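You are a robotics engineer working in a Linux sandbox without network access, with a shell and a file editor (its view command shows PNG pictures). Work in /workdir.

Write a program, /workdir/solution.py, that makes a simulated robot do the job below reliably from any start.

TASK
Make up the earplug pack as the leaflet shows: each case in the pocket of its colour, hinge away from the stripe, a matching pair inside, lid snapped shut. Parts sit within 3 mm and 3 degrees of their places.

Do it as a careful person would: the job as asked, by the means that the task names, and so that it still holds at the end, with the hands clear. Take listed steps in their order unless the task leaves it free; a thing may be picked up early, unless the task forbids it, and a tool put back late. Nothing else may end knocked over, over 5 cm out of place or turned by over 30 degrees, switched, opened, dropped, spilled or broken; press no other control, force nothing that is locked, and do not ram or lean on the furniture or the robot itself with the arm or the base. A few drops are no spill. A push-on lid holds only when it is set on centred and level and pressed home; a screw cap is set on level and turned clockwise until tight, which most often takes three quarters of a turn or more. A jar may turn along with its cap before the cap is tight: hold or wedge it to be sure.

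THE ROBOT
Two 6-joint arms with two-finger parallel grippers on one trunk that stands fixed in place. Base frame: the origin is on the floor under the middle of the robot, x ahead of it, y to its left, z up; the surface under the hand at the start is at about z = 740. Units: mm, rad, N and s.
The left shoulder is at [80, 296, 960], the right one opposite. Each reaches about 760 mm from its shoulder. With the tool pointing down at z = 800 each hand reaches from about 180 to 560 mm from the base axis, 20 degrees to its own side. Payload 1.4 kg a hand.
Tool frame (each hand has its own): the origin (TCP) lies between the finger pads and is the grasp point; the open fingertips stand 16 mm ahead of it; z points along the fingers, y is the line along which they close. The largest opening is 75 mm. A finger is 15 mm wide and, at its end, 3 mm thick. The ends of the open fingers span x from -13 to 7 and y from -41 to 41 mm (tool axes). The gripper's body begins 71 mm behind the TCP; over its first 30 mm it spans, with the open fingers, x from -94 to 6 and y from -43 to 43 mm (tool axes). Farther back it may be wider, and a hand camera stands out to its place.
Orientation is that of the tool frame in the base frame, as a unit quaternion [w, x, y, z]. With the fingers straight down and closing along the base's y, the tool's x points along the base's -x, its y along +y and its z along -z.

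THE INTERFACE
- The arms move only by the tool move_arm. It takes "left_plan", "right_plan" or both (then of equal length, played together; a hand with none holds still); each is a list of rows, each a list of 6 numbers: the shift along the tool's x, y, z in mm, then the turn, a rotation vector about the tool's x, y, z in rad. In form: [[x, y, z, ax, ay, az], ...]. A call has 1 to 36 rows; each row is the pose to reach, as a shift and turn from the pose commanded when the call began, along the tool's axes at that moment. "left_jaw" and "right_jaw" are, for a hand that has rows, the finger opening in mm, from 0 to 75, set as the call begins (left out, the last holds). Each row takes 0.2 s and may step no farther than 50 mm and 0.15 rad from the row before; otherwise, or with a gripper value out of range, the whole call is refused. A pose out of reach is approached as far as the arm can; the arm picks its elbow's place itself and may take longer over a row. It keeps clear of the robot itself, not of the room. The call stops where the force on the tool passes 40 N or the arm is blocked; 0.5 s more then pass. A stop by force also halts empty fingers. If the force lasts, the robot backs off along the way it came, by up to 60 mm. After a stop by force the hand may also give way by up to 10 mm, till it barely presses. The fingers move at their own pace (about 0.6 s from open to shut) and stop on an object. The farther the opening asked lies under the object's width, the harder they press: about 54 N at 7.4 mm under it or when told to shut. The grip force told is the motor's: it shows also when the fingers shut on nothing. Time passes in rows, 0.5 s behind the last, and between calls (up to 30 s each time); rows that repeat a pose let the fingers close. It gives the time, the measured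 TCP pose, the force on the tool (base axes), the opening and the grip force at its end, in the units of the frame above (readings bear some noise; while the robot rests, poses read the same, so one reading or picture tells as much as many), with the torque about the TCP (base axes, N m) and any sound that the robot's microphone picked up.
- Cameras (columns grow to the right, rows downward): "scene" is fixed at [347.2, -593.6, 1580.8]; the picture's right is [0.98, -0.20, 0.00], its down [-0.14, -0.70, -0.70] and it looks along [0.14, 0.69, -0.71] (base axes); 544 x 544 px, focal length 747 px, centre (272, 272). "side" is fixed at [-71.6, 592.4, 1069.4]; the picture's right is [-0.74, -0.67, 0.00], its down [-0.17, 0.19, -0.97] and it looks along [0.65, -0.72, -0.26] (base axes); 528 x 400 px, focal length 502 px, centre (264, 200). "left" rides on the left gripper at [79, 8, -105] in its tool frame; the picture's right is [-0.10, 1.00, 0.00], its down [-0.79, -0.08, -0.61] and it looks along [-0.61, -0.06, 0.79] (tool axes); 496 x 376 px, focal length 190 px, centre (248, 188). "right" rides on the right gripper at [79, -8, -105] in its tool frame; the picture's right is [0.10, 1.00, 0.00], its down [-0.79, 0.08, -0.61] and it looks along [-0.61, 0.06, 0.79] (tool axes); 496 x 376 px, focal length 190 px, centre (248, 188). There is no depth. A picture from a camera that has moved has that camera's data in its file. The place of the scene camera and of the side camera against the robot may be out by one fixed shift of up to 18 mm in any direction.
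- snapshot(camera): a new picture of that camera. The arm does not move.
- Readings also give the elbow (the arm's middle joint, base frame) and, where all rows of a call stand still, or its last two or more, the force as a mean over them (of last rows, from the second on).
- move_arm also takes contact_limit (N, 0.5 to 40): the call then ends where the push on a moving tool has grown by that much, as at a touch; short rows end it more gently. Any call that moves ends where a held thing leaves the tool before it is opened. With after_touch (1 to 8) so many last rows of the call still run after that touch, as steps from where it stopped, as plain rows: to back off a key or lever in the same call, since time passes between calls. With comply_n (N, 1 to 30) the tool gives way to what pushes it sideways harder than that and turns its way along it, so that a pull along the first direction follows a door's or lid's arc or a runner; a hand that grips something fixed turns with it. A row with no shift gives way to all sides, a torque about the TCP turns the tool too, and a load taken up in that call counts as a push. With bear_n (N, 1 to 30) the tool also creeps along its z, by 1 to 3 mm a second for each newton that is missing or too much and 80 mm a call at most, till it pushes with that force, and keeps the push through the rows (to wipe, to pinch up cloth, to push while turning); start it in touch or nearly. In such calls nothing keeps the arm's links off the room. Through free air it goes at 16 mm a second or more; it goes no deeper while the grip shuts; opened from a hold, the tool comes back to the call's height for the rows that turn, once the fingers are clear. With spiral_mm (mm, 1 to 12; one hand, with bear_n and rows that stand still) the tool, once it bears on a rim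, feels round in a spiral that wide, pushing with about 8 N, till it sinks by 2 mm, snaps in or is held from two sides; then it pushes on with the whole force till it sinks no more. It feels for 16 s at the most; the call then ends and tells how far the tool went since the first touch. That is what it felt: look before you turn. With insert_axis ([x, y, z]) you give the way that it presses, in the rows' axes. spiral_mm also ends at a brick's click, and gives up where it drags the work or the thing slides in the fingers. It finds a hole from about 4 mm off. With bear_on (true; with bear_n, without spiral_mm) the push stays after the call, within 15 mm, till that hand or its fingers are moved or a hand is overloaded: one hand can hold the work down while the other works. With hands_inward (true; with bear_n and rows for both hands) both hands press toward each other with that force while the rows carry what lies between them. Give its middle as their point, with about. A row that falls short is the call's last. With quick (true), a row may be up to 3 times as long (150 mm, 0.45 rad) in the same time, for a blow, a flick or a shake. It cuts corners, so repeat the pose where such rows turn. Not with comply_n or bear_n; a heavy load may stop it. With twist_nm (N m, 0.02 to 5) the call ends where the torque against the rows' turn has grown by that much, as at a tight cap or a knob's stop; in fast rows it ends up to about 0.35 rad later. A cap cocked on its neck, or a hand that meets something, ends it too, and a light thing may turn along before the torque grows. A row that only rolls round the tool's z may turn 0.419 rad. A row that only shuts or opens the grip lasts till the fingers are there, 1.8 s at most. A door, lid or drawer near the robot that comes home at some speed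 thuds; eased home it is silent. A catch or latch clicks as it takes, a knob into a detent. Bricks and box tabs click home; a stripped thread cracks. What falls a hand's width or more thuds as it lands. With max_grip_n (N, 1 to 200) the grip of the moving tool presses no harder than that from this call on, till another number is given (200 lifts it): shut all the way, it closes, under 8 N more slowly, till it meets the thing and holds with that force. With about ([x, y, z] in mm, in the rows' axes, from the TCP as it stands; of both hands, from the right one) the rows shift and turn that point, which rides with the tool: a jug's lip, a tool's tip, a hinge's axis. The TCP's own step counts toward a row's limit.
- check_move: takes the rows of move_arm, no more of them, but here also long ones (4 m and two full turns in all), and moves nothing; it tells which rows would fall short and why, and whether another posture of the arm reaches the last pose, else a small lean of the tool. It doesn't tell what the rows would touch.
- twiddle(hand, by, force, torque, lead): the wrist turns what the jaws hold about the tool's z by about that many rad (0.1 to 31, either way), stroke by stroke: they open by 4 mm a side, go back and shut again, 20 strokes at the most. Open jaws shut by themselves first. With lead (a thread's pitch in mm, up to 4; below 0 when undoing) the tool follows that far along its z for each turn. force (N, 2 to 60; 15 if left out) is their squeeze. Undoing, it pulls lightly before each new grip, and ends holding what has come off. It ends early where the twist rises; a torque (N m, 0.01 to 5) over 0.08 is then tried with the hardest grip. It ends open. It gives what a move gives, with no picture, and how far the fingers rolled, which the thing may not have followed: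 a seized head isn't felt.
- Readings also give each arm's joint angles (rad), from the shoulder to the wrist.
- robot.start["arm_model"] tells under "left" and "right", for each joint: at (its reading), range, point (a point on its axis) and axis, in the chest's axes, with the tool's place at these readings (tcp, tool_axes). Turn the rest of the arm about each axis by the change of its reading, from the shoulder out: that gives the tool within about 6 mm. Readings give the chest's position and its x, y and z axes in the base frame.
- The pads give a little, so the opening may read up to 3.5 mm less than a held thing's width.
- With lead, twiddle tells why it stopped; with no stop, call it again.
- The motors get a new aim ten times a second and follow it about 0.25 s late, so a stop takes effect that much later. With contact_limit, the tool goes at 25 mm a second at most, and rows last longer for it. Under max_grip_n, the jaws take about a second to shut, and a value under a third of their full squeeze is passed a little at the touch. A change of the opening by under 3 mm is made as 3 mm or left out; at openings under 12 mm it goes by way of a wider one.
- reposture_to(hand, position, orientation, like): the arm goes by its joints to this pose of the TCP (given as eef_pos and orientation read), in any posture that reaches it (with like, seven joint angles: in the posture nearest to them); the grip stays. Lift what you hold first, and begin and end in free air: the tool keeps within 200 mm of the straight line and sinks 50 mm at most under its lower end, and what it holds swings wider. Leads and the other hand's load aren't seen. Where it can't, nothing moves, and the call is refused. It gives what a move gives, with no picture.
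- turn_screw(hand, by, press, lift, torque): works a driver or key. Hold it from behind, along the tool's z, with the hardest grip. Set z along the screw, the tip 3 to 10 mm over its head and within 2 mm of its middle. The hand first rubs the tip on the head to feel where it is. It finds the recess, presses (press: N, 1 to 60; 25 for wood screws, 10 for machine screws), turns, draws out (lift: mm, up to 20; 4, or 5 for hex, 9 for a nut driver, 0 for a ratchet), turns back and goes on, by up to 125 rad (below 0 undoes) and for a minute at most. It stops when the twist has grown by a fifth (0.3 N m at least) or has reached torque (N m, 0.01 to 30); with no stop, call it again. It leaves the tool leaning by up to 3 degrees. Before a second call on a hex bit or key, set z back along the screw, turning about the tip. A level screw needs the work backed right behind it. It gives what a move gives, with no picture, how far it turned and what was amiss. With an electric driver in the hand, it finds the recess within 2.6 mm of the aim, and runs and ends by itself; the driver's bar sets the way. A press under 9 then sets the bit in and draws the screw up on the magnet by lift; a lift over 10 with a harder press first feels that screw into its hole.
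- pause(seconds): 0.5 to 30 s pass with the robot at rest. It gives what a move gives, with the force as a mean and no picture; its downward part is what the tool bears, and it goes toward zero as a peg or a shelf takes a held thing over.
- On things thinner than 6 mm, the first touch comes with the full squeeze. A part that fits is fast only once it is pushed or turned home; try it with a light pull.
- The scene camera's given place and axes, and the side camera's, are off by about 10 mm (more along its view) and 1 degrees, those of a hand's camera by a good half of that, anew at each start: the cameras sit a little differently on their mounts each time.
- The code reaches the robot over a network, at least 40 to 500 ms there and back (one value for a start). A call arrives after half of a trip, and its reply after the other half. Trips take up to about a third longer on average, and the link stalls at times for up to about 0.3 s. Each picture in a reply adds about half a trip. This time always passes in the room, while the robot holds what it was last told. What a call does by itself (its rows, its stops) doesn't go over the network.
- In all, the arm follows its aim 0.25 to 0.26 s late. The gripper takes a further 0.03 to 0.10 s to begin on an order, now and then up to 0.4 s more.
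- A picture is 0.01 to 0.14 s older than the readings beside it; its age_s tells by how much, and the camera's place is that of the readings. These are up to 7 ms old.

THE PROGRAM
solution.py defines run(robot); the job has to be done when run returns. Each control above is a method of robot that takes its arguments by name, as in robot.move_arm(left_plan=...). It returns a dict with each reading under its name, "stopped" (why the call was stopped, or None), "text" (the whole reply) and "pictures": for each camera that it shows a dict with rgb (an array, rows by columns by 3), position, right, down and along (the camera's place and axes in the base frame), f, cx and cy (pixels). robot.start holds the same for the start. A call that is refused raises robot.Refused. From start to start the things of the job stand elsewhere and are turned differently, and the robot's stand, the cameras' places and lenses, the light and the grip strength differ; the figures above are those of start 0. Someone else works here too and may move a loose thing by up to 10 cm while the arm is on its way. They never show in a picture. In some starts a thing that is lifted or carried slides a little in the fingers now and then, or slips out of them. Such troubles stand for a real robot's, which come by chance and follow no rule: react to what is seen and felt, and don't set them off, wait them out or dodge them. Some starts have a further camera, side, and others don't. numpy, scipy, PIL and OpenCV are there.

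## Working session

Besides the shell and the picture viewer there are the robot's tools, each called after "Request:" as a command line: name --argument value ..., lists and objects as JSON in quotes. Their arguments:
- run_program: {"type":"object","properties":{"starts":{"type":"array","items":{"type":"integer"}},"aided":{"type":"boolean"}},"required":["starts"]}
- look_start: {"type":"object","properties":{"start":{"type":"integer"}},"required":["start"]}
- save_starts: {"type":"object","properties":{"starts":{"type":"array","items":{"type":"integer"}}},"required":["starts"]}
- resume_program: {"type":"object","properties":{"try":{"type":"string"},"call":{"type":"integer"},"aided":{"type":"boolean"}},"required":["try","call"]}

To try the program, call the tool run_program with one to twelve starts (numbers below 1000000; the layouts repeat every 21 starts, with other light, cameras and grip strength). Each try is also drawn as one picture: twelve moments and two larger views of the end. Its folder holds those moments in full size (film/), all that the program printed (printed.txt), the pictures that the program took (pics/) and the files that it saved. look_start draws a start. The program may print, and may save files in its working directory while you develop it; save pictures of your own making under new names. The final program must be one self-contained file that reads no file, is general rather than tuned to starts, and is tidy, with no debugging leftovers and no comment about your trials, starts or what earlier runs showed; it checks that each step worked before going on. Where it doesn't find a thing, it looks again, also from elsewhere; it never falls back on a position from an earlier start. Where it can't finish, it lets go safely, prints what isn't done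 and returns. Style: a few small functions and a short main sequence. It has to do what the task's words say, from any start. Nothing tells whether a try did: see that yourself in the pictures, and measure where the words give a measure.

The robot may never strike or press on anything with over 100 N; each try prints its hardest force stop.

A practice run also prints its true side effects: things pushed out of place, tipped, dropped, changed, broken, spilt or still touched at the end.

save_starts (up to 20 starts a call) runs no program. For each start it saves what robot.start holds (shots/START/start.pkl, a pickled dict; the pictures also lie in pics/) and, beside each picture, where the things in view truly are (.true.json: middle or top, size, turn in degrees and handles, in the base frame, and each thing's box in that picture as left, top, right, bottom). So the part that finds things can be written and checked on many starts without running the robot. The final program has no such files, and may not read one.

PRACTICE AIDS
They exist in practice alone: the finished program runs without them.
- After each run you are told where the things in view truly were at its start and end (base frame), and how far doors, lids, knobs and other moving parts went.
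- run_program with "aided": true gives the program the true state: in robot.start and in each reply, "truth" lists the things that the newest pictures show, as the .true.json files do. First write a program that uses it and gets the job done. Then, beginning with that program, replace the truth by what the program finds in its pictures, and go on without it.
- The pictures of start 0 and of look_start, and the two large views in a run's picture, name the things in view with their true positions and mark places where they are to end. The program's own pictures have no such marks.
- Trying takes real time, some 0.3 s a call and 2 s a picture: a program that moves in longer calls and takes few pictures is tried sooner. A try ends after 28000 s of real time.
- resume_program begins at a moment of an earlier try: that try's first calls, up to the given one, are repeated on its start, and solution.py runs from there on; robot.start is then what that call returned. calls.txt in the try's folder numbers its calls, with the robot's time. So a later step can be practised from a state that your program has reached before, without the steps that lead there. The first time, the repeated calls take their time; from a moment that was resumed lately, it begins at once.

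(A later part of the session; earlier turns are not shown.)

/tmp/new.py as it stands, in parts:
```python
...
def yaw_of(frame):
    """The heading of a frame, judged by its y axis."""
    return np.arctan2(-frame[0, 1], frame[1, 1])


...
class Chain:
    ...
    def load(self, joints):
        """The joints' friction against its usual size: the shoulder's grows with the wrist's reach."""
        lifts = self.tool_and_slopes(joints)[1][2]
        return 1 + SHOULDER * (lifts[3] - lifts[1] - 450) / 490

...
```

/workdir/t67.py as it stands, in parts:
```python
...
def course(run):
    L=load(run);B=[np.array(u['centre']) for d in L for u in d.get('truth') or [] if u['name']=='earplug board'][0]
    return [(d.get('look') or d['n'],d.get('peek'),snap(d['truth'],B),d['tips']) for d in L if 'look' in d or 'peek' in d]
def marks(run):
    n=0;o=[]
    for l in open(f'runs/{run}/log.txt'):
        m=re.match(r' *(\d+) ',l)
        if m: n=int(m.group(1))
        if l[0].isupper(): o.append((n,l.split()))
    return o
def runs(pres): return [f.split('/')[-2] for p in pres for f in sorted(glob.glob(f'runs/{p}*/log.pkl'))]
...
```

```bash
cd /workdir && cat p5_arm.py && ls runs | tail -70 | tr '\n' ' '
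```

```text
# ---------------------------------------------------------------- the arms

JOINTS = [0, 1, 3, 4, 5, 6]
# How far each joint trails its command, when turning backward and forward.
FRICTION = np.array([(6.8, 32.5, 16, 15.5, 12, 11.5), (7.4, 25, 13, 13.5, 14, 12)]) * 1e-3
SCATTER = np.array([2, 4.5, 9, 5.5, 2, 2]) * 1e-3  # how far from its goal a joint that has moved comes to rest
STIFFNESS = np.array([80, 80, 80, 20, 20, 10]) * 1e3  # N mm per rad
SHOULDER = np.eye(6)[1]
JOINT_DOUBT, BOARD_DOUBT = [0.015, 0.02, 0.02, 0.05, 0.05, 0.05], [30, 30, 8, 0.015, 0.015, 0.06]


class Trouble(Exception):
    """A step did not work out."""


def difference(target, frame):
    """The shift and the rotation vector that lead from a frame to a target."""
    return np.append(target[:3, 3] - frame[:3, 3], turn_vector(target[:3, :3] @ frame[:3, :3].T))


def moved_by(frame, change):
    return pose(frame[:3, 3] + change[:3], turn(change[3:]) @ frame[:3, :3])


class Chain:
    """An arm's kinematics in the base frame."""

    def __init__(self, model, chest):
        self.home, self.limits = np.array(model["at"])[JOINTS], np.array(model["range"])[JOINTS]
        self.limits[2, 0] = 0.3
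        self.points = np.array(model["point"])[JOINTS] + chest
        self.axes = np.array(model["axis"])[JOINTS]
        self.axes /= np.linalg.norm(self.axes, axis=1, keepdims=True)
        self.end = pose(np.add(model["tcp"], chest), Rotation.from_matrix(np.transpose(model["tool_axes"])).as_matrix())

    def tool(self, joints):
        return self.tool_and_slopes(joints)[0]

    def tool_and_slopes(self, joints):
        frame, axes, points = np.eye(4), [], []
        for axis, point, rotation in zip(self.axes, self.points, turn(self.axes * (joints - self.home)[:, None])):
            axes.append(frame[:3, :3] @ axis), points.append(apply(frame, point))
            frame = frame @ pose(point - rotation @ point, rotation)
        tool = frame @ self.end
        return tool, np.hstack([np.cross(axes, tool[:3, 3] - points), axes]).T

    def load(self, joints):
        """The joints' friction against its usual size: the shoulder's grows with the wrist's reach."""
        lifts = self.tool_and_slopes(joints)[1][2]
        return 1 + SHOULDER * (lifts[3] - lifts[1] - 450) / 490

    def solve(self, target, joints):
        """The joint angles for a pose, sought from the given ones, and how far they miss it."""
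        weights = np.array([1, 1, 1, 200, 200, 200.0])
        for _ in range(30):
            tool, slopes = self.tool_and_slopes(joints)
            miss, slopes = difference(target, tool) * weights, slopes * weights[:, None]
            if np.linalg.norm(miss) < 0.02:
                break
            step = np.linalg.solve(slopes.T @ slopes + 4 * np.eye(6), slopes.T @ miss)
            joints = np.clip(joints + step * min(1, 0.4 / np.abs(step).max()), *self.limits.T)
        return joints, np.linalg.norm(miss)


class Arm:
    """One arm, steered by where its fingertips truly are on the board.

    A Kalman filter learns the errors of the joint readings and of the board's pose from each
    picture of the hand's camera."""

    def __init__(self, robot, side, scene):
        self.robot, self.side, self.scene, self.reading = robot, side, scene, robot.start
        self.friction, self.gains = FRICTION.copy(), np.ones(3)
        self.parked, self.sees_board, self.clicks = False, False, 0
        self.sign = 1 if side == "left" else -1
        self.chain = Chain(robot.start["arm_model"][side], robot.start["chest position"])
        self.aim = self.chain.tool(self.joints)
        camera = View(robot.start["pictures"][side]).camera
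        self.mount, self.tool_from_camera = inverse(self.aim) @ camera, apply(inverse(camera), robot.start[side + "_eef_pos"])
        self.board, self.errors, self.residue = np.eye(4), np.zeros(12), np.zeros(6)
        self.doubt = np.diag(JOINT_DOUBT + BOARD_DOUBT) ** 2

    @property
    def joints(self):
        return np.array(self.reading[self.side + "_joint angles"])[JOINTS]

    @property
    def opening(self):
        return self.reading[self.side + "_gripper_width"]

    @property
    def tips(self):
        """The frame between the fingertips' lowest corners, on the board."""
        return moved_by(self.tips_for(self.joints, self.errors), self.residue)

    def tips_for(self, joints, errors):
        return inverse(self.board @ step_pose(errors[6:])) @ self.chain.tool(joints + errors[:6]) @ pose(FINGERTIP)

    def joints_for(self, tips, near):
        tool = self.board @ step_pose(self.errors[6:]) @ moved_by(tips, -self.residue) @ pose(-FINGERTIP)
        joints, miss = self.chain.solve(tool, near + self.errors[:6])
        return joints - self.errors[:6], miss

    def slopes(self, joints):
        """How the fingertips' frame shifts and turns with each joint."""
        here = self.tips_for(joints, self.errors)
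        return np.column_stack([difference(self.tips_for(joints + nudge, self.errors), here) for nudge in np.eye(6) * 1e-4]) * 1e4

    def reaches(self, tips, straightest_elbow):
        if abs(yaw_of(tips)) > 2.3:
            return False
        joints, miss = self.joints_for(tips, np.array([0, 0.6, 1.5, 0.7, 1.57, 0]))
        room = np.minimum(joints - self.chain.limits[:, 0], self.chain.limits[:, 1] - joints)
        return miss < 0.5 and room.min() > 0.05 and joints[2] > straightest_elbow

    def note(self, reading):
        self.reading = reading
        self.clicks += "click" in str(reading.get("heard"))

    def play(self, commands, opening=None, **options):
        """Sends rows of joint commands, as the poses that they stand for."""
        poses = [self.aim]
        for command in commands:
            last, target = poses[-1], self.chain.tool(np.clip(command, *self.chain.limits.T))
            change = difference(target, last)
            count = int(max(np.linalg.norm(change[:3]) / 48, np.linalg.norm(change[3:]) / 0.145)) + 1
            poses += [moved_by(last, change * (k + 1) / count) for k in range(count)]
        if opening is not None:
            options[self.side + "_jaw"] = float(np.clip(opening, 0, 75))
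        for first in range(1, len(poses), 36):
            rows = poses[first:first + 36]
            steps = [inverse(self.aim) @ target for target in rows]
            options[self.side + "_plan"] = [[*step[:3, 3], *turn_vector(step)] for step in steps]
            self.parked = False
            self.note(self.robot.move_arm(**options))
            self.aim = self.chain.tool(self.joints) if self.reading["stopped"] else rows[-1]
            if self.reading["stopped"]:
                raise Trouble(f"the {self.side} arm stopped: {self.reading['stopped']}")

    def follow(self, path, touching=False, **options):
        """Runs along joint angles, leading each moving joint by what friction holds it back."""
        path = np.vstack([self.joints, path])
        ways = np.clip(np.diff(path, axis=0) / 0.0003, -1, 1)
        lead = ways * np.where(ways > 0, self.friction[1], self.friction[0]) * [self.chain.load(joints) for joints in path[1:]]
        rows = path[1:] + lead
        self.play([path[0] + 0.8 * lead[0], *rows, rows[-1], rows[-1], path[-1]], **options)
        short = np.clip((path[-1] - self.joints) * ways[-1], -0.008, 0.008) * (np.abs(ways[-1]) == 1) * (not touching)
        self.friction[(ways[-1] > 0) * 1, np.arange(6)] += 0.35 * short
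        self.friction = np.clip(self.friction, 0.6 * FRICTION, 1.5 * FRICTION)

    def trace(self, poses, **options):
        """Takes the fingertips through poses that lie close together."""
        joints, path = self.joints, []
        for target in poses:
            joints, miss = self.joints_for(target, joints)
            path.append(joints)
        if miss > 3:
            raise Trouble(f"the {self.side} arm can't reach there")
        self.follow(path, **options)

    def go(self, target, pace=20.0, **options):
        """Takes the fingertips to a pose along a straight line, at about pace mm a row."""
        change = difference(target, self.tips)
        count = int(np.clip(max(np.linalg.norm(change[:3]) / pace, np.linalg.norm(change[3:]) / 0.05) + 1, 2, 32))
        shares = (1 - np.cos(np.linspace(0, np.pi, count + 1)[1:])) / 2
        self.trace([moved_by(self.tips, change * share) for share in shares], **options)

    def nudge(self, change, weights):
        """Makes a small change of pose with just those joints whose scatter is worth it."""
        slopes, wanted = weights @ self.slopes(self.joints), weights @ change
        choices = []
        for used in list(product((0, 1), repeat=6))[1:]:
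            part = slopes * used
            step = np.linalg.solve(part.T @ part + 400 * np.eye(6), part.T @ wanted)
            choices.append((np.sum((wanted - part @ step) ** 2) + 0.4 * np.sum((SCATTER * part) ** 2), step))
        step = min(choices, key=lambda choice: choice[0])[1]
        self.follow(self.joints + np.outer([0.5, 1], step))

    def swing(self, joints):
        """How the fingertips' frame changes with each millimetre that the shoulder alone raises it."""
        change = self.slopes(joints) @ SHOULDER
        return change / change[2]

    def lower(self, depth):
        """Lowers the fingertips by the shoulder alone, so that the other joints add no scatter."""
        step = -depth * SHOULDER / (self.slopes(self.joints)[2] @ SHOULDER)
        count = int(abs(depth) / 3) + 1
        self.follow(self.joints + np.outer(np.arange(1, count + 1) / count, step), touching=True)

    def press(self, force):
        """Pushes with a force (along the board's axes) on what the fingertips touch, then eases off."""
        strain = np.array(force) @ self.slopes(self.joints)[:3] / STIFFNESS
        self.play(self.joints + np.outer([0.25, 0.5, 0.7, 0.85, 1, 1, 1, 0.7, 0.35, 0], strain))

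    def set_fingers(self, opening, rows=3, **options):
        self.play([self.joints] * rows, opening, **options)

    def snapshot(self):
        """Takes a picture that goes with the readings: where the arm has crept on, both are taken anew."""
        for _ in range(3):
            view = View(self.robot.snapshot(camera=self.side)["pictures"][self.side], self.gains)
            read = np.array(self.reading[self.side + "_eef_pos"])
            if np.linalg.norm(apply(view.camera, self.tool_from_camera) - read) < 1.8:
                break
            self.note(self.robot.pause(seconds=0.5))
            if np.linalg.norm(self.reading[self.side + "_eef_pos"] - read) < 0.6:
                break
        return view

    def camera_for(self, errors):
        return self.tips_for(self.joints, errors) @ pose(-FINGERTIP) @ self.mount

    def find_mount(self):
        """Finds the camera's place on the hand from the fingers, seen at two openings."""
        shots = [(self.snapshot(), self.opening)]
        self.set_fingers(75)
        mount, share = fit_mount(self.mount, shots + [(self.snapshot(), self.opening)])
        if share < 0.4:
            raise Trouble(f"the {self.side} camera doesn't find the fingers")
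        self.mount = mount

    def find_board(self):
        """Finds the board afresh, wherever it lies in the camera's view."""
        self.board, self.errors[6:], self.residue = np.eye(4), 0, np.zeros(6)
        self.doubt = np.diag(JOINT_DOUBT + BOARD_DOUBT) ** 2
        view = self.snapshot()
        hide_hand(view, self.mount, self.opening)
        view.camera = self.camera_for(self.errors)
        self.board = rough_board_pose(view)
        self.gains = self.gains * white_balance(self.look(view))

    def look(self, view=None):
        """Takes a picture and finds the hand's place from it. Gives it, placed on the board."""
        view = view or self.snapshot()
        hide_hand(view, self.mount, self.opening)
        view.camera = self.camera_for(self.errors)
        steps = [inverse(view.camera) @ self.camera_for(self.errors + nudge) for nudge in np.eye(12) * 1e-4]
        slopes = np.array([[*step[:3, 3], *turn_vector(step)] for step in steps]).T * 1e4
        passing = slopes[:, :6] @ slopes[:, :6].T * 1.2e-3 ** 2 + np.diag([0.4, 0.4, 0.4, 0.002, 0.002, 0.002]) ** 2
        root = np.linalg.cholesky(slopes @ self.doubt @ slopes.T + passing)
        doubt = 3 * np.linalg.norm(root * np.array([1.5, 1.5, 0.5, 190, 190, 100])[:, None]) / np.sqrt(2)
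        numbers, share, remaining = fit_camera(with_things_hidden(view, self.scene.known()), self.scene.tray, root, doubt)
        self.sees_board = share > 0.3
        if not self.sees_board:
            raise Trouble(f"the {self.side} camera doesn't find the board")
        self.scene.tray = self.scene.tray @ tray_step(numbers[6:])
        numbers, remaining = numbers[:6], remaining[:6, :6]
        gain = self.doubt @ slopes.T @ np.linalg.inv(root).T
        self.errors = self.errors + gain @ numbers
        self.doubt = self.doubt - gain @ (np.eye(6) - remaining) @ gain.T + np.diag([4e-4] * 6 + [0.1] * 3 + [0] * 3) ** 2
        view.camera = view.camera @ step_pose(root @ numbers)
        self.residue = difference(view.camera @ inverse(self.mount) @ pose(FINGERTIP), self.tips_for(self.joints, self.errors))
        return view
047_start1077 047_start1078 047_start1079 047_start1080 048_start2001 048_start2002 048_start2003 048_start2004 048_start2005 048_start2006 048_start2007 048_start2008 048_start2009 048_start2010 048_start2011 048_start2012 049_start1081 049_start1082 049_start1083 049_start1084 049_start1085 049_start1086 049_start1087 049_start1088 049_start1089 049_start1090 050_start1091 050_start1092 050_start1093 050_start1094 050_start1095 050_start1096 050_start1097 050_start1098 051_start1101 051_start1102 051_start1103 051_start1104 051_start1105 051_start1106 052_start1107 052_start1108 052_start1109 052_start1110 052_start1111 052_start1112 052_start1113 052_start1114 052_start1115 052_start1116 052_start1117 052_start1118 053_start1115 054_start1115 055_start1119 055_start1120 055_start1121 055_start1122 055_start1123 055_start1124 055_start1125 055_start1126 055_start1127 055_start1128 055_start1129 055_start1130 056_start1131 056_start1132 056_start1133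 056_start1134 
```

```bash
cd /workdir && cat hooks.py && cat t78.py t79.py t80.py t81.py | head -150
```

```text
# ---------------------------------------------------------------- development hooks
import pickle, time, traceback, os
np.set_printoptions(precision=1, suppress=True, linewidth=220)
_LOG, _F, _T = [], open("log.txt", "w"), {"n": 0, "truth": None, "calls": 0}
def note(*a): print(*a, file=_F, flush=True)
def _ps(T):
    return f"({T[0,3]:.1f},{T[1,3]:.1f},{T[2,3]:.1f}|r{np.degrees(np.arcsin(T[2,1])):.1f} p{np.degrees(np.arctan2(-T[2,0],abs(T[2,2]))):.1f} y{np.degrees(yaw_of(T)):.1f})"
def _d(e): return f"{e[:3]}{np.degrees(e[3:])}"
_play = Arm.play
def play(self, commands, opening=None, **o):
    q0, t0 = self.joints, self.tips
    try: _play(self, commands, opening, **o)
    finally:
        r = self.reading
        _LOG.append(dict(side=self.side, q0=q0, q=self.joints, cmd=np.array(commands), tips=self.tips, n=_T["calls"], f=r[self.side + "_force"], m=r[self.side + "_wrist_torque"], w=self.opening, text=r["text"][-300:]))
        extra = {k: v for k, v in r.items() if not k.startswith(("left", "right", "chest")) and k not in ("text", "pictures", "clock", "truth", "arm_model") and v}
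        note(f" {_T['calls']:3d} {self.side[0]} {len(commands)}r {_ps(self.tips)} dq{((commands[-1]-q0)*1e3).round().astype(int)} miss{((commands[-1]-self.joints)*1e3).round().astype(int)} w{self.opening:.1f} F{np.array(r[self.side+'_force']).round().astype(int)}", extra or "")
Arm.play = play
class _Robot:
    def __init__(s, r): s.r, s.start, s.Refused = r, r.start, r.Refused
    def __getattr__(s, name):
        def call(**k):
            out = getattr(s.r, name)(**k); _T["calls"] += 1
            if name == "snapshot": _T["truth"] = out.get("truth")
            if name == "pause": note(f" {_T['calls']:3d} pause", out.get("heard") or "")
            return out
        return call
_snap = Arm.snapshot
def snapshot(self):
    v = _snap(self); v.n = _T["calls"]; _T["creep"] = np.linalg.norm(apply(v.camera, self.tool_from_camera) - self.reading[self.side + "_eef_pos"]); return v
Arm.snapshot = snapshot
_fc = fit_camera
def fit_camera(view, tray, root, doubt):
    out = _fc(view, tray, root, doubt); _T["cam"] = f"sh {out[1]:.2f} chi {np.linalg.norm(out[0][:6]):.1f} tray{tray[:2,3]}"; return out
_look = Arm.look
def look(self, *a, **k):
    before = self.tips
    try: v = _look(self, *a, **k)
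    except Trouble: note("     look failed", _T.get("cam")); raise
    note(f" {_T['calls']:3d} look {_ps(self.tips)} jump{(self.tips-before)[:3,3]} {_T['cam']} c{_T['creep']:.1f}")
    _LOG.append(dict(look=_T["calls"], side=self.side, camera=v.camera, mount=self.mount, w=self.opening, q=self.joints, tips=self.tips, truth=_T["truth"], clutter=[(t.kind, t.colour, t.pose, t.lid) for t in self.scene.known()], tray=self.scene.tray))
    return v
Arm.look = look
_ft = fit_thing
def _true(t):
    T = [u for u in (_T["truth"] or {}) if isinstance(u, dict) and u["name"].endswith("plug" if t.kind == "pair" else t.kind)] if not isinstance(_T["truth"], dict) else []
    B = [u for u in (_T["truth"] or []) if u["name"] == "earplug board"]
    if B: _T["board"] = np.array(B[0]["centre"])
    if not T or "board" not in _T: return ""
    T = sorted(T, key=lambda u: np.linalg.norm(u["centre"] - _T["board"] - t.pose[:3, 3])); u = T[0]
    if t.kind == "pair": return "TRUE " + " ".join(f"{u['centre'] - _T['board']} t{u['tilt']} y{u['yaw'] + 90:.0f}" for u in T[:2])
    return f"TRUE {u['centre'] - _T['board'] - [0, 0, 5.2 * (t.kind == 'case')]} t{u['tilt']} y{u['yaw'] + 90:.0f}"
def fit_thing(views, thing, spread):
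    t, share = _ft(views, thing, spread); view = views[-1]
    if not _T.get("quiet"):
        note(f"       {t} {_ps(t.pose)} d{(t.pose-thing.pose)[:3,3]} lid {np.degrees(t.lid):.0f} sh {share:.2f} ov {overlap(view, t):.2f}", _true(t))
        _LOG.append(dict(fit=getattr(view, "n", 0), camera=view.camera, thing=(t.kind, t.colour, t.pose, t.lid, False, False, False, t.spots), was=thing.pose))
    return t, share
_st = candidates
def candidates(*a):
    _T["quiet"] = True; out = _st(*a); _T["quiet"] = False
    for t, m in sorted(out, key=lambda f: -f[1])[:1] + sorted((f for f in out if f[0].on_lid), key=lambda f: -f[1])[:1]: note(f"       spot {t} {_ps(t.pose)} {m:.2f}", f"ON LID {np.degrees(t.on_lid):.0f}" if t.on_lid else "")
    return out
def _trace(name):
    f = globals().get(name)
    def g(*a, **k):
        note(name.upper(), *[getattr(x, "side", None) or (_ps(x) if isinstance(x, np.ndarray) and x.shape == (4, 4) else str(x)) for x in a if isinstance(x, (Arm, Thing, str, np.ndarray))])
        try: return f(*a, **k)
        except Trouble as e:
            if not hasattr(e, "told"): note("TROUBLE in", name, e); e.told = 1
            raise
    g.nm = name
    if f: globals()[name] = g
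for _n in "pick put pair_up let_go rock_back set_down search plan_lid inspect survey seat_case fill_case shut_case confirm_case".split(): _trace(_n)
def tr(arm, case, tag):
    T = _T["truth"]
    if not T or "board" not in _T: return
    b = _T["board"]
    lid = [u for u in T if u["name"] == case.colour + " case lid"]
    cs = [u for u in T if u["name"] == "tinted case"]
    c = min(cs, key=lambda u: np.linalg.norm(u["centre"] - b - case.pose[:3, 3]))
    t = ([u for u in T if u["name"] == "pack tray"] + [dict(centre=b, yaw=-90)])[0]
    ps = [u for u in T if u["name"] == "silicone plug" and np.abs(np.subtract(u["centre"], c["centre"])).max() < 25]
    f = (inverse(case.pose) @ arm.tips)[:3, 3]
    note("  TR", tag, case.colour, "f", f, "lid", lid[0]["now"] if lid else None, "case", c["centre"] - b, c["yaw"] + 90, c["tilt"], "tray", (t["centre"] - b)[:2], t["yaw"] + 90, *[f"P{np.subtract(u['centre'], c['centre'])}{u['yaw'] + 90:.0f},{u['tilt']}" for u in ps])
    return lid[0]["now"] if lid else None, c["tilt"], c["centre"][2] - b[2]
def checkpoint(arms):
    state = [{k: v for k, v in vars(a).items() if k not in ("robot", "scene", "chain")} for a in arms]
    sc = arms[0].scene
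    pickle.dump((state, [vars(a.chain) for a in arms], [vars(t) for t in sc.things], sc.pocket_ys, sc.tray), open(f"state{_T['calls']}.pkl", "wb"))
    note("CHECKPOINT", _T["calls"])
def restore(robot, path):
    state, chains, things, ys, tray = pickle.load(open(path, "rb"))
    scene = Scene(); scene.pocket_ys, scene.tray = ys, tray; arms = []
    for t, v in zip(scene.things, things): vars(t).update(v)
    for s, c in zip(state, chains):
        a = Arm.__new__(Arm); vars(a).update(s); a.robot, a.scene, a.chain = robot, scene, Chain.__new__(Chain); vars(a.chain).update(c); arms.append(a)
    return arms
_fm = fit_mount
def fit_mount(*a):
    out = _fm(*a); note("  mount share", round(out[1], 2), _d(difference(out[0], a[0]))); return out
_pi = plugs_in
def plugs_in(*a):
    out = _pi(*a); note("  PLUGS", np.array(out)); return out
_at = attempt
def attempt(step, arms, subject, *a):
    out = _at(step, arms, subject, *a)
    if isinstance(subject, str):
        tr(arms[0], arms[0].scene.cases[subject], getattr(step, "nm", "")); checkpoint(arms)
    return out
_run = run
def run(robot):
    try: _run(_Robot(robot))
    except Exception: note(traceback.format_exc()); print(traceback.format_exc()[-300:])
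    finally: pickle.dump(_LOG, open("log.pkl", "wb"))
"""every change of the plugs' state from the first lid on"""
from t67 import *
from collections import Counter
cnt=Counter()
for run in runs(sys.argv[1:]):
    try: C=course(run);M=marks(run)
    except Exception as e: continue
    lids=[(n,COLOURS.index(w[1])) for n,w in M if w[0]=='PLAN_LID']
    cur={};curn={}
    for n,_,s,t in C:
        for k in range(4):
            if k in s:
                if k in cur and n>lids[0][0] and (np.abs(s[k][:,3]-cur[k][:,3])>15).any():
                    own=[j for m,j in lids if m<n][-1];since=[j for m,j in lids if curn[k]<m+3<n] 
                    cnt['own' if own==k else 'shut' if k<own else 'other']+=1
                    if 'V' in os.environ: print(run[-4:],k,'lid',own,_,'calls',curn[k],n,fmt(cur[k]),'->',fmt(s[k]),cc[k][:2],s['c',k][:2])
                cur[k]=s[k];curn[k]=n
        cc=globals().setdefault('cc',{});cc.update({k:s['c',k] for k in range(4) if k in s})
print(cnt)
from t67 import *
from collections import Counter,defaultdict
R=[]
for run in runs(sys.argv[1:]):
    try: C=course(run);M=marks(run);first=[n for n,w in M if w[0]=='PLAN_LID'][0]
    except Exception as e: continue
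    L=load(run)
    for k in range(4):
        try:
            n0,w=[(n,w) for n,w in M if w[0]=='LET_GO' and w[2:4]==[COLOURS[k],'pair']][-1]
            b=[s for n,_,s,t in C if n<=first and k in s][-1];e=[s for n,_,s,t in C if k in s][-1]
        except IndexError: continue
        if (b[k][:,3]>15).any(): continue
        ever=any((s[k][:,3]>15).any() for n,_,s,t in C if n>first and k in s)
        tp=[t for n,_,s,t in C if n<=n0][-1]
        wd=[d['w'] for d in L if d.get('n')==n0+1 and 'w' in d];w0=[d['w'] for d in L if d.get('look')==n0]
        R.append((ever,k,w[1]=='left',*b[k][:,3],b[k][0,0]-b[k][1,0],b[k][0,1]-b[k][1,1],*b[k][:,2],b[k][:,1].mean()-b['c',k][1],tp[2,3],np.degrees(tp[2,1]),*b['c',k][:2],w0[0],wd[0],int(run[-4:])))
R=np.array(R,float);names='rolled k left tiltL tiltR dx gap yawL yawR ymid z roll cx cy w0 w1'.split()
for i,nm in enumerate(names): print(nm,*['%.2f±%.2f'%(R[R[:,0]==r,i].mean(),R[R[:,0]==r,i].std()) for r in (0,1)],'corr %.2f'%np.corrcoef(R[:,0],R[:,i])[0,1])
print(len(R),R[:,0].mean())
for nm in ('dx','gap','yawL','yawR','k','tiltL','tiltR'):
    i=names.index(nm);print(nm,[(v,int((R[:,i]==v).sum()),round(R[R[:,i]==v,0].mean(),2)) for v in sorted(set(R[:,i].tolist()))])
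print([(int(s)%10000,''.join(str(int(x)) for x in R[R[:,-1]==s,0])) for s in sorted(set(R[:,-1]))])
from t67 import *
from collections import Counter,defaultdict
R=[]
for run in runs(sys.argv[1:]):
    try: C=course(run);M=marks(run);first=[n for n,w in M if w[0]=='PLAN_LID'][0]
    except Exception as e: continue
    for k in range(4):
        try: b=[s for n,_,s,t in C if n<=first and k in s][-1]
        except IndexError: continue
        after=[s[k] for n,_,s,t in C if n>first and k in s]
        if not after: continue
        for j in (0,1):
            ev=[a for a in after if abs(a[j,3]-b[k][j,3])>15]
            R.append((run[:3]>'044',j,b[k][j,1]-b['c',k][1],b[k][0,1]-b[k][1,1],b[k][j,3]>15,len(ev)>0,np.sign(ev[0][j,1]-b[k][j,1]) if ev else 0,b[k][j,0]-b['c',k][0]))
R=np.array(R,float)
for pair in (0,1):
  for j in (0,1):
    for pre in (0,1):
      S=R[(R[:,0]==pair)&(R[:,1]==j)&(R[:,4]==pre)]
      print('pairs' if pair else 'singles','LR'[j],'prerolled' if pre else '',' '.join(f"{v:.0f}:{int((S[S[:,2]==v,6]>0).sum())}+{int((S[S[:,2]==v,6]<0).sum())}-/{(S[:,2]==v).sum()}" for v in sorted(set(S[:,2]))))
S=R[(R[:,0]==1)&(R[:,1]==1)&(R[:,4]==0)&(R[:,2]>-5.6)]
print('x',' '.join(f"{v:.0f}:{int(S[S[:,7]==v,5].sum())}/{(S[:,7]==v).sum()}" for v in sorted(set(S[:,7]))))
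import pickle,glob,sys,numpy as np
np.set_printoptions(precision=1,suppress=True,linewidth=200)
R=sum(([dict(r,run=f[-14:-10]) for r in pickle.load(open(f,'rb'))] for r in sys.argv[1:] for f in sorted(glob.glob(f'runs/{r}*/drops.pkl'))),[])
ms=lambda v:'%.1f±%.1f'%(np.mean(v),np.std(v))
for n in sorted({r['name'] for r in R}):
    S=[r for r in R if r['name']==n and 'bad' not in r and r['w'][1]>20];bad=[r['bad'][:40] for r in R if r['name']==n and 'bad' in r]
    a=np.array([r['a'] for r in S]);b=np.array([r['b'] for r in S]);d=b-a
    print(n,len(S),'w',np.mean([r['w'] for r in S],0),'gap',ms(b[:,0,1]-b[:,1,1]),'mid',ms(d[:,:,1].mean(1)),'dyaw',ms(d[:,0,3]),ms(d[:,1,3]),'dx',ms(d[...,0]),'rolled',(np.abs(d[...,4])>15).sum(0),len(bad))
    print('   gaps',' '.join('|'+r['run']+': '*1+f"{r['b'][0,1]-r['b'][1,1]:.0f}" if i==0 or r['run']!=S[i-1]['run'] else f"{r['b'][0,1]-r['b'][1,1]:.0f}" for i,r in enumerate(S)))
```

```bash
cd /workdir && grep -n "tray" p2_shapes.py p3_view.py p4_find.py | head -60; grep -n "^[A-Z]" runs/055_start1120/log.txt | head -80
```

```text
p2_shapes.py:19:ON_LID = np.radians([22, 36])  # an open case can rock over, till its lid lies on the tray or on the board
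p2_shapes.py:35:    """The board, tray, stripes and plug stands: corners, edges, what lies inside those, stands."""
p2_shapes.py:104:    """What is known of the board: its things, its pockets' colours, and how its tray has shifted."""
p2_shapes.py:111:        self.pocket_ys, self.tray = {}, pose()
p2_shapes.py:117:        return self.tray @ flat_pose(POCKET_X, self.pocket_ys[colour], POCKET_FLOOR)
p4_find.py:71:def tray_step(numbers):
p4_find.py:75:def fit_camera(view, tray, root, doubt):
p4_find.py:76:    """Fits six numbers for the camera (root makes a step of them) and three for the tray's shift."""
p4_find.py:79:        corners[TRAY_PART] = apply(tray @ tray_step(numbers[6:]), corners[TRAY_PART])
1:SURVEY left
21:SURVEY right
41:SEAT_CASE red
43:PICK left red case
54:PUT left red case
66:LET_GO left red case (35.4,82.4,3.5|r0.0 p-0.0 y-0.0)
70:INSPECT red case
78:CHECKPOINT 39
79:SEAT_CASE yellow
81:PICK right yellow case
92:PUT right yellow case
107:LET_GO right yellow case (35.2,27.7,3.5|r0.0 p-0.0 y-0.1)
111:INSPECT yellow case
120:CHECKPOINT 65
121:SEAT_CASE green
122:PICK left green case
133:PUT left green case
148:LET_GO left green case (35.1,-27.7,3.5|r0.0 p-0.0 y-0.0)
152:INSPECT green case
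160:CHECKPOINT 89
161:SEAT_CASE blue
163:PICK right blue case
171:PUT right blue case
186:LET_GO right blue case (35.3,-82.7,3.5|r0.0 p-0.0 y0.0)
190:INSPECT blue case
199:CHECKPOINT 114
200:FILL_CASE red
201:SEAT_CASE red
202:PAIR_UP red pair
204:PICK left red plug
212:PUT left red plug
223:LET_GO left red plug (-66.0,9.3,5.5|r0.0 p-0.0 y-0.0)
231:PICK right red plug
241:PUT right red plug
252:LET_GO right red plug (-66.0,-9.3,5.5|r0.0 p-0.0 y-0.0)
260:PICK left red pair
271:PUT left red pair
282:LET_GO left red pair (36.0,83.4,11.4|r0.0 p-0.0 y-0.9)
291:CHECKPOINT 174
292:FILL_CASE yellow
293:SEAT_CASE yellow
294:PAIR_UP yellow pair
295:PICK left yellow plug
305:PUT left yellow plug
319:LET_GO left yellow plug (-66.0,9.3,5.5|r0.0 p-0.0 y-0.0)
327:PICK right yellow plug
339:PUT right yellow plug
353:LET_GO right yellow plug (-66.0,-9.3,5.5|r0.0 p-0.0 y-0.0)
361:PICK left yellow pair
368:PUT left yellow pair
381:LET_GO left yellow pair (36.2,28.3,11.4|r0.0 p-0.0 y-0.9)
390:CHECKPOINT 239
391:FILL_CASE green
392:SEAT_CASE green
393:PAIR_UP green pair
394:PICK left green plug
404:PUT left green plug
415:LET_GO left green plug (-66.0,9.3,5.5|r0.0 p-0.0 y-0.0)
422:PICK left green plug
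432:PUT left green plug
469:LET_GO left green plug (-66.0,-9.3,5.5|r0.0 p-0.0 y-0.0)
477:PICK right green pair
488:PUT right green pair
523:LET_GO right green pair (36.2,-27.1,11.4|r0.0 p-0.0 y-0.8)
532:CHECKPOINT 340
533:FILL_CASE blue
534:SEAT_CASE blue
535:PAIR_UP blue pair
537:PICK left blue plug
545:PUT left blue plug
559:LET_GO left blue plug (-66.0,9.3,5.5|r0.0 p-0.0 y-0.0)
567:PICK right blue plug
577:PUT right blue plug
594:LET_GO right blue plug (-66.0,-9.3,5.5|r0.0 p-0.0 y-0.0)
601:PICK right blue pair
610:PUT right blue pair
633:LET_GO right blue pair (36.3,-82.0,11.4|r0.0 p-0.0 y-0.8)
642:CHECKPOINT 415
643:SHUT_CASE red
644:FILL_CASE red
```

```bash
cd /workdir && cat > t82.py <<'EOF'
"""tray and cases before and after each lid"""
from t67 import *
for run in runs(sys.argv[1:]):
    try: C=course(run);M=marks(run);lids=[n for n,w in M if w[0]=='PLAN_LID'][:4]
    except Exception as e: continue
    L=load(run);T=[(d['look'],d['tray'],d['side']) for d in L if 'look' in d]
    out=[]
    for i,n1 in enumerate([lids[0]]+[ (lids+[10**6])[j+1] for j in range(4)]):
        st={}
        for n,_,s,t in C:
            if n<=n1: st.update(s)
        tr=[t for n,t,_ in T if n<=n1][-1]
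        rolls=''.join('.LRB'[(st[k][0,3]>20)+2*(st[k][1,3]>20)] for k in range(4))
        out.append('T%4.1f,%4.1f,%4.1f c%s %s'%(tr[0,3],tr[1,3],np.degrees(yaw_of(tr)),''.join('%+d'%round(st['c',k][1]*2) for k in range(4)),rolls))
    sides=''.join([s for n,_,s in T if n>n0+2][0][0] for n0 in lids)
    print(run[-4:],sides,' | '.join(out))
EOF
python3 t82.py 046 052 055
```

```text
1061 lllr T-0.2, 0.6,-0.0 c+3+1+3+1 .R.. | T-0.7, 0.7,-0.0 c+1+1+3+1 .R.. | T-0.2, 0.5,-0.1 c+1-1+3+1 .... | T-0.2, 0.5, 0.0 c+1-1+3+1 .... | T-0.6, 0.6, 0.0 c+1-1+3+3 ...R
1062 llll T 0.2,-0.4,-0.0 c-1+1+1+1 L... | T-0.6, 0.1, 0.0 c-1+1+1+1 R... | T-0.6, 0.1, 0.0 c-1+1+1+1 RR.. | T-0.5, 0.0,-0.0 c-1-1+1-1 RR.. | T-0.8,-0.0,-0.0 c-1-1+1-1 RR..
1063 lllr T-0.2,-0.2, 0.0 c+1+1+1+1 .... | T-0.6,-0.1,-0.0 c-1+1+1+1 L..L | T-0.6,-0.1,-0.0 c-1-1+1+1 LR.L | T-0.6,-0.2,-0.0 c-1-1+1+1 LR.L | T-0.7, 0.1, 0.0 c-1-1+1+1 LR.L
1064 llrr T 0.0,-0.1,-0.0 c-1-1+1-1 .... | T-0.6, 0.1,-0.0 c-1-1+1-1 .... | T-0.7, 0.0,-0.0 c-1-1+1-1 .... | T-0.6, 0.2,-0.0 c-1-1+1-1 .... | T-0.7, 0.0,-0.0 c-1-1+1+1 ....
1065 lllr T 0.3,-0.1,-0.1 c+1+1-1-1 ..B. | T-0.6,-0.2,-0.0 c-3+1-1-3 ..BR | T-0.6,-0.3, 0.0 c-3-1-1-3 ..BR | T-0.4,-0.4, 0.1 c-3-1-3-3 ..BR | T-0.7,-0.3, 0.0 c-3-1-3-1 ..BR
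1066 lllr T 0.6,-0.1,-0.0 c-1+1-1-1 .... | T-0.3,-0.0, 0.2 c-1+1-1-1 .... | T-0.5,-0.0, 0.0 c-1+1-1-1 .L.. | T-0.6,-0.1,-0.0 c-1+1-1-1 .L.R | T-0.7, 0.1,-0.0 c-1+1-1+1 .L.R
1067 lllr T-0.1, 0.2, 0.0 c+1+1-1+1 .... | T-0.6, 0.3, 0.0 c-1+1-1+1 ..R. | T-0.7, 0.2, 0.0 c-1-1-1+1 ..R. | T-0.3, 0.2, 0.0 c-1-1-1+1 ..R. | T-0.7, 0.3, 0.0 c-1-1-1+3 ..R.
1068 lllr T-0.2,-0.5,-0.0 c+1-1+1-3 .... | T-0.5,-0.3,-0.1 c-1-1+1-3 .... | T-0.1,-0.4,-0.1 c-1-3+1-3 .... | T-0.5,-0.4,-0.0 c-1-3-1-3 .... | T-0.6,-0.3,-0.0 c-1-3-1-3 ....
1069 lllr T 0.1,-0.3,-0.0 c+1-1+1-1 .... | T-0.5,-0.1,-0.0 c-1-1+1-1 .... | T-0.5,-0.1,-0.0 c-1-1+1-1 .... | T-0.6,-0.2,-0.0 c-1-1-1-1 .... | T-0.5, 0.1, 0.2 c-1-1-1+3 ....
1070 lllr T-0.2, 0.1,-0.0 c+1+1+1+1 .... | T-0.7, 0.3,-0.0 c-1+1+1-1 ..R. | T-0.7, 0.2,-0.0 c-1-1+1-1 ..R. | T-0.6, 0.1,-0.1 c-1-1+1-1 ..R. | T-0.6, 0.1,-0.0 c-1-1+1+1 ..R.
1107 lllr T 0.1, 0.0,-0.0 c+1-1-1-1 L... | T-0.4, 0.2,-0.2 c-1-1-1-1 B.RR | T-0.3,-0.2,-0.1 c-3-3-1-1 B.RR | T-0.7,-0.2, 0.0 c-3-3-3-1 B.RR | T-0.9,-0.2, 0.0 c-3-3-3-3 B.RR
1108 lllr T-0.0, 0.1,-0.0 c+1+3+1+3 .... | T-0.5, 0.2,-0.0 c+1+3+1+3 .... | T-0.6, 0.1,-0.0 c+1+1+1+3 .... | T-0.6, 0.1,-0.0 c+1+1+3+3 ..R. | T-0.5, 0.2, 0.1 c+1+1+3+3 ..R.
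1109 lllr T-0.2,-0.1,-0.0 c+1+1+1-1 .... | T-0.6, 0.1,-0.1 c-1+1+1-1 R... | T-0.8, 0.0,-0.0 c-1+1+1-1 R... | T-0.5,-0.1,-0.0 c-1+1-1-1 R... | T-0.7,-0.1,-0.0 c-1+1-1+1 R..R
1110 lllr T 1.1,-0.3, 0.1 c-1+1+1-1 .... | T 0.2,-0.2, 0.3 c-1+1+1-1 .... | T-0.3,-0.2, 0.1 c-1+1+1-1 .... | T-0.6,-0.1, 0.0 c-1+1+1-1 .... | T-0.7,-0.2, 0.0 c-1+1+1-1 ....
1111 lllr T-0.1, 0.5,-0.0 c+1+3+3+1 R..L | T-0.6, 0.8,-0.0 c+1+3+3+1 B..L | T-0.5, 0.7,-0.0 c+1+1+3+1 B..L | T-0.7, 0.7,-0.0 c+1+1+1+1 B..L | T-0.7, 0.6,-0.0 c+1+1+1+3 B..L
1112 lllr T-0.2,-0.5, 0.0 c+1-1+1-1 ...R | T-0.6,-0.3,-0.0 c+1-1+1-1 ...R | T-0.6,-0.3,-0.0 c+1-1+1-1 .R.R | T-0.6,-0.2,-0.0 c+1-1+1-1 .R.R | T-0.7,-0.2,-0.0 c+1-1+1+1 .R.R
1113 llll T 0.5,-0.4,-0.3 c+1+1+1+1 .... | T-0.5,-0.1,-0.1 c-1+1+1+1 ..R. | T-0.7,-0.2,-0.0 c-1-1+1+1 ..R. | T-0.6,-0.2,-0.0 c-1-1+1+1 ..R. | T-0.7,-0.2, 0.0 c-1-1+1+1 ..R.
1114 llrr T 0.4,-0.1, 0.0 c+1-1+1+1 .... | T-0.2, 0.0, 0.2 c+1-1+1+1 .... | T-0.6,-0.1, 0.1 c-1-1+1+1 .R.. | T-0.5, 0.0, 0.1 c+1-1+3+1 .RR. | T-0.5, 0.1, 0.1 c+1+1+3+3 .RR.Traceback (most recent call last):
  File "/workdir/t82.py", line 8, in <module>
    for i,n1 in enumerate([lids[0]]+[ (lids+[10**6])[j+1] for j in range(4)]):
                                      ~~~~~~~~~~~~~~^^^^^
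IndexError: list index out of range
```

```bash
cd /workdir && sed -i 's/    L=load(run);T=/    if len(lids)<4: continue\n    L=load(run);T=/' t82.py && python3 t82.py 052 055 | tail -16; python3 - <<'EOF'
from t67 import *
A={k:[] for k in range(4)}
for run in runs(['046','052','055']):
    try: C=course(run);M=marks(run);first=[n for n,w in M if w[0]=='PLAN_LID'][0]
    except Exception: continue
    for k in range(4):
        try: b=[s for n,_,s,t in C if n<=first and k in s][-1];e=[s for n,_,s,t in C if k in s][-1]
        except IndexError: continue
        A[k].append(np.r_[e[k][:,2]-b[k][:,2], e[k][:,0]-e['c',k][0]-(b[k][:,0]), e['c',k][1]-b['c',k][1], b[k][:,1].mean(), b['c',k][1],(e[k][:,0]-e['c',k][0]).mean()])
for k in A: a=np.array(A[k]);print(k,len(a),a.mean(0).round(2),a.std(0).round(2))
EOF
```

```text
1114 llrr T 0.4,-0.1, 0.0 c+1-1+1+1 .... | T-0.2, 0.0, 0.2 c+1-1+1+1 .... | T-0.6,-0.1, 0.1 c-1-1+1+1 .R.. | T-0.5, 0.0, 0.1 c+1-1+3+1 .RR. | T-0.5, 0.1, 0.1 c+1+1+3+3 .RR.
1116 lllr T-0.3, 0.2, 0.0 c+1+1+1+1 .... | T-0.6, 0.2,-0.0 c-1+1+1+1 .... | T-0.5, 0.1,-0.0 c-1-1+1+1 ..R. | T-0.5,-0.0,-0.0 c-1-1+1+1 ..R. | T-0.6, 0.1, 0.0 c-1-1+1+3 ..R.
1117 lrrr T 0.3,-0.1,-0.1 c-1+1-1+1 ..R. | T-0.4,-0.2, 0.0 c-1+1-1-1 .RRR | T-0.5,-0.1, 0.0 c-1+1-1-1 .RRR | T-0.6,-0.1, 0.0 c-1+1+1-1 .RRR | T-0.7, 0.0, 0.0 c-1+1+1+1 .RRR
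1118 lllr T 0.1, 0.6,-0.1 c+3+3+3+3 .... | T-0.6, 0.7,-0.0 c+1+1+3+1 ..R. | T-0.6, 0.6,-0.0 c+1+1+3+3 .RR. | T-0.6, 0.7,-0.0 c+1+1+3+1 .RR. | T-0.7, 0.7,-0.0 c+1+1+3+3 .RR.
1119 lllr T-0.1, 0.3, 0.1 c+3+3+3+3 .... | T-0.6, 0.5,-0.0 c+1+3+3+3 .... | T-0.5, 0.4,-0.0 c+1+1+3+3 .... | T-0.6, 0.4,-0.0 c+1+1+3+3 .... | T-0.5, 0.4, 0.1 c+1+1+3+3 ....
1120 llrr T 0.7,-0.1,-0.0 c+1+1+1-1 .... | T 0.0,-0.1, 0.0 c-1-1-1-1 RR.. | T-0.5,-0.3,-0.0 c-1-1-1-1 RR.R | T-0.4,-0.2,-0.0 c-1-1-1-1 RRRR | T-0.6,-0.2,-0.0 c-1-1-1-1 RRRR
1121 llrr T 0.1, 0.1, 0.0 c+1+1+1-1 ..L. | T-0.6, 0.4,-0.0 c+1+1+1-1 ..L. | T-0.6, 0.4,-0.0 c+1-1+1+1 ..L. | T-0.4, 0.6, 0.0 c+1-1+1+1 ..L. | T-0.8, 0.3,-0.0 c+1-1+1+3 ..L.
1122 llrr T 0.2, 0.0, 0.2 c+1+3+1-1 .... | T-0.3, 0.3, 0.2 c+1+3+1-1 R.RR | T-0.6, 0.2, 0.0 c-1+1+1-1 R.RR | T-0.6, 0.3, 0.1 c-1+1+1-1 R.RR | T-0.8, 0.2, 0.0 c-1+1+1+1 R.R.
1123 llrr T 0.5,-0.5, 0.1 c+1+1-3-1 .... | T-0.0,-0.5, 0.2 c-1+1-3-1 RR.. | T-0.5,-0.4, 0.1 c-1-3-3-1 RR.. | T-0.7,-0.3, 0.0 c-1-3-3-1 RR.. | T-0.8,-0.2, 0.0 c-1-3-3-1 RR.R
1124 lllr T 1.3,-0.2,-0.1 c+1+1+1-1 .... | T 0.0,-0.1, 0.2 c-1+1+1-1 RRR. | T-0.5,-0.1, 0.1 c-1-1+1-1 RRR. | T-0.6,-0.1,-0.0 c-1-1+1-1 RRR. | T-0.7,-0.1,-0.0 c-1-1+1-1 RRR.
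1125 lllr T-0.2,-0.2,-0.0 c+1-1+1+1 .... | T-0.7, 0.0,-0.0 c+1-1+1+1 .... | T-0.5, 0.0,-0.0 c+1-1+1-1 .RR. | T-0.6,-0.1,-0.0 c+1-1+1-1 .RR. | T-0.7, 0.0,-0.0 c+1-1+1+1 .RR.
1126 lllr T 0.0,-0.3,-0.0 c+1-1-1-1 .... | T 0.1,-0.1,-0.2 c-1-1-3-1 ...R | T-0.5,-0.3,-0.1 c-1-1-3-1 ...R | T-0.6,-0.3,-0.0 c-1-1-1-1 ...R | T-0.7,-0.3,-0.0 c-1-1-1+1 ...R
1127 llrr T 0.8, 0.1,-0.4 c+1+1+1-1 ..L. | T-0.6, 0.2,-0.1 c-1+1+1-1 RRLR | T-0.6, 0.0,-0.1 c-1+1+1-1 R.LR | T-0.5, 0.2, 0.0 c-1+1+1-1 R.LR | T-0.2, 0.2, 0.2 c-1+1+3+3 R.LR
1128 lllr T-0.2,-0.0,-0.1 c-1-1+1-1 .... | T-0.5, 0.1, 0.0 c-1-1+1-1 R.RR | T-0.7,-0.0, 0.0 c-1-1+1-1 R.RR | T-0.7, 0.0, 0.0 c-1-1-1-1 R.RR | T-0.8, 0.1, 0.0 c-1-1-1-1 R.RR
1129 lllr T 0.6, 0.2, 0.3 c+1+1+3+1 ...L | T 0.0, 0.5, 0.3 c-1+1+3+1 R..L | T-0.6, 0.5, 0.0 c-1-1+3+1 R..L | T-0.6, 0.5,-0.0 c-1-1+3+1 R..L | T-0.8, 0.4,-0.0 c-1-1+3-1 R..L
1130 lllr T-0.2, 0.5,-0.0 c+3+1+3+1 .L.. | T-0.3, 0.7,-0.1 c+1+1+3+1 .LR. | T-0.6, 0.6,-0.0 c+1+1+3+1 .BR. | T-0.2, 0.6, 0.0 c+1+1+3+1 .BR. | T-0.7, 0.6,-0.0 c+1+1+3+3 .BR.
0 34 [ 0.76  0.91  0.85  0.85 -0.71  0.84  0.44  0.01] [1.   0.74 0.91 0.69 0.57 0.78 0.54 0.89]
1 33 [ 1.03  1.    0.94  0.97 -0.61  0.91  0.38 -0.2 ] [1.4  1.21 0.85 0.83 0.6  0.83 0.64 1.04]
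2 34 [ 1.29  1.06  0.74  0.68 -0.12  0.85  0.35 -0.31] [1.38 1.26 1.22 1.25 0.58 1.   0.84 0.8 ]
3 34 [ 1.88  1.32  0.76  0.68  0.44  0.53  0.03 -0.37] [1.87 1.64 1.   1.1  0.77 0.88 0.7  1.02]
```

View /workdir/start0/pics/000_scene.png

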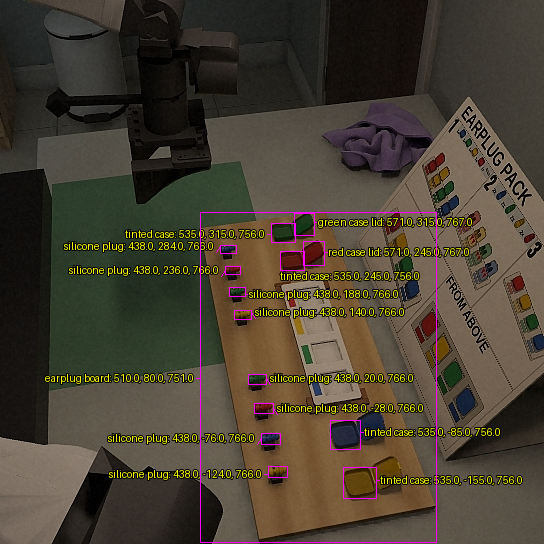

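```bash
cd /workdir && ls start0 start0/pics runs/048_start2001 && python3 t78.py 046 052 055 2>&1 | tail -3; cat runs/048_start2001/printed.txt
```

```text
runs/048_start2001:
calls.txt
film
film.png
pics
printed.txt
solution.py

start0:
pics

start0/pics:
000_left.json
000_left.png
000_right.json
000_right.png
000_scene.json
000_scene.png
000_side.json
000_side.png
Counter({'own': 30, 'other': 26})
The red case is done.
The yellow case is done.
The green case is done.
The blue case is done.
```

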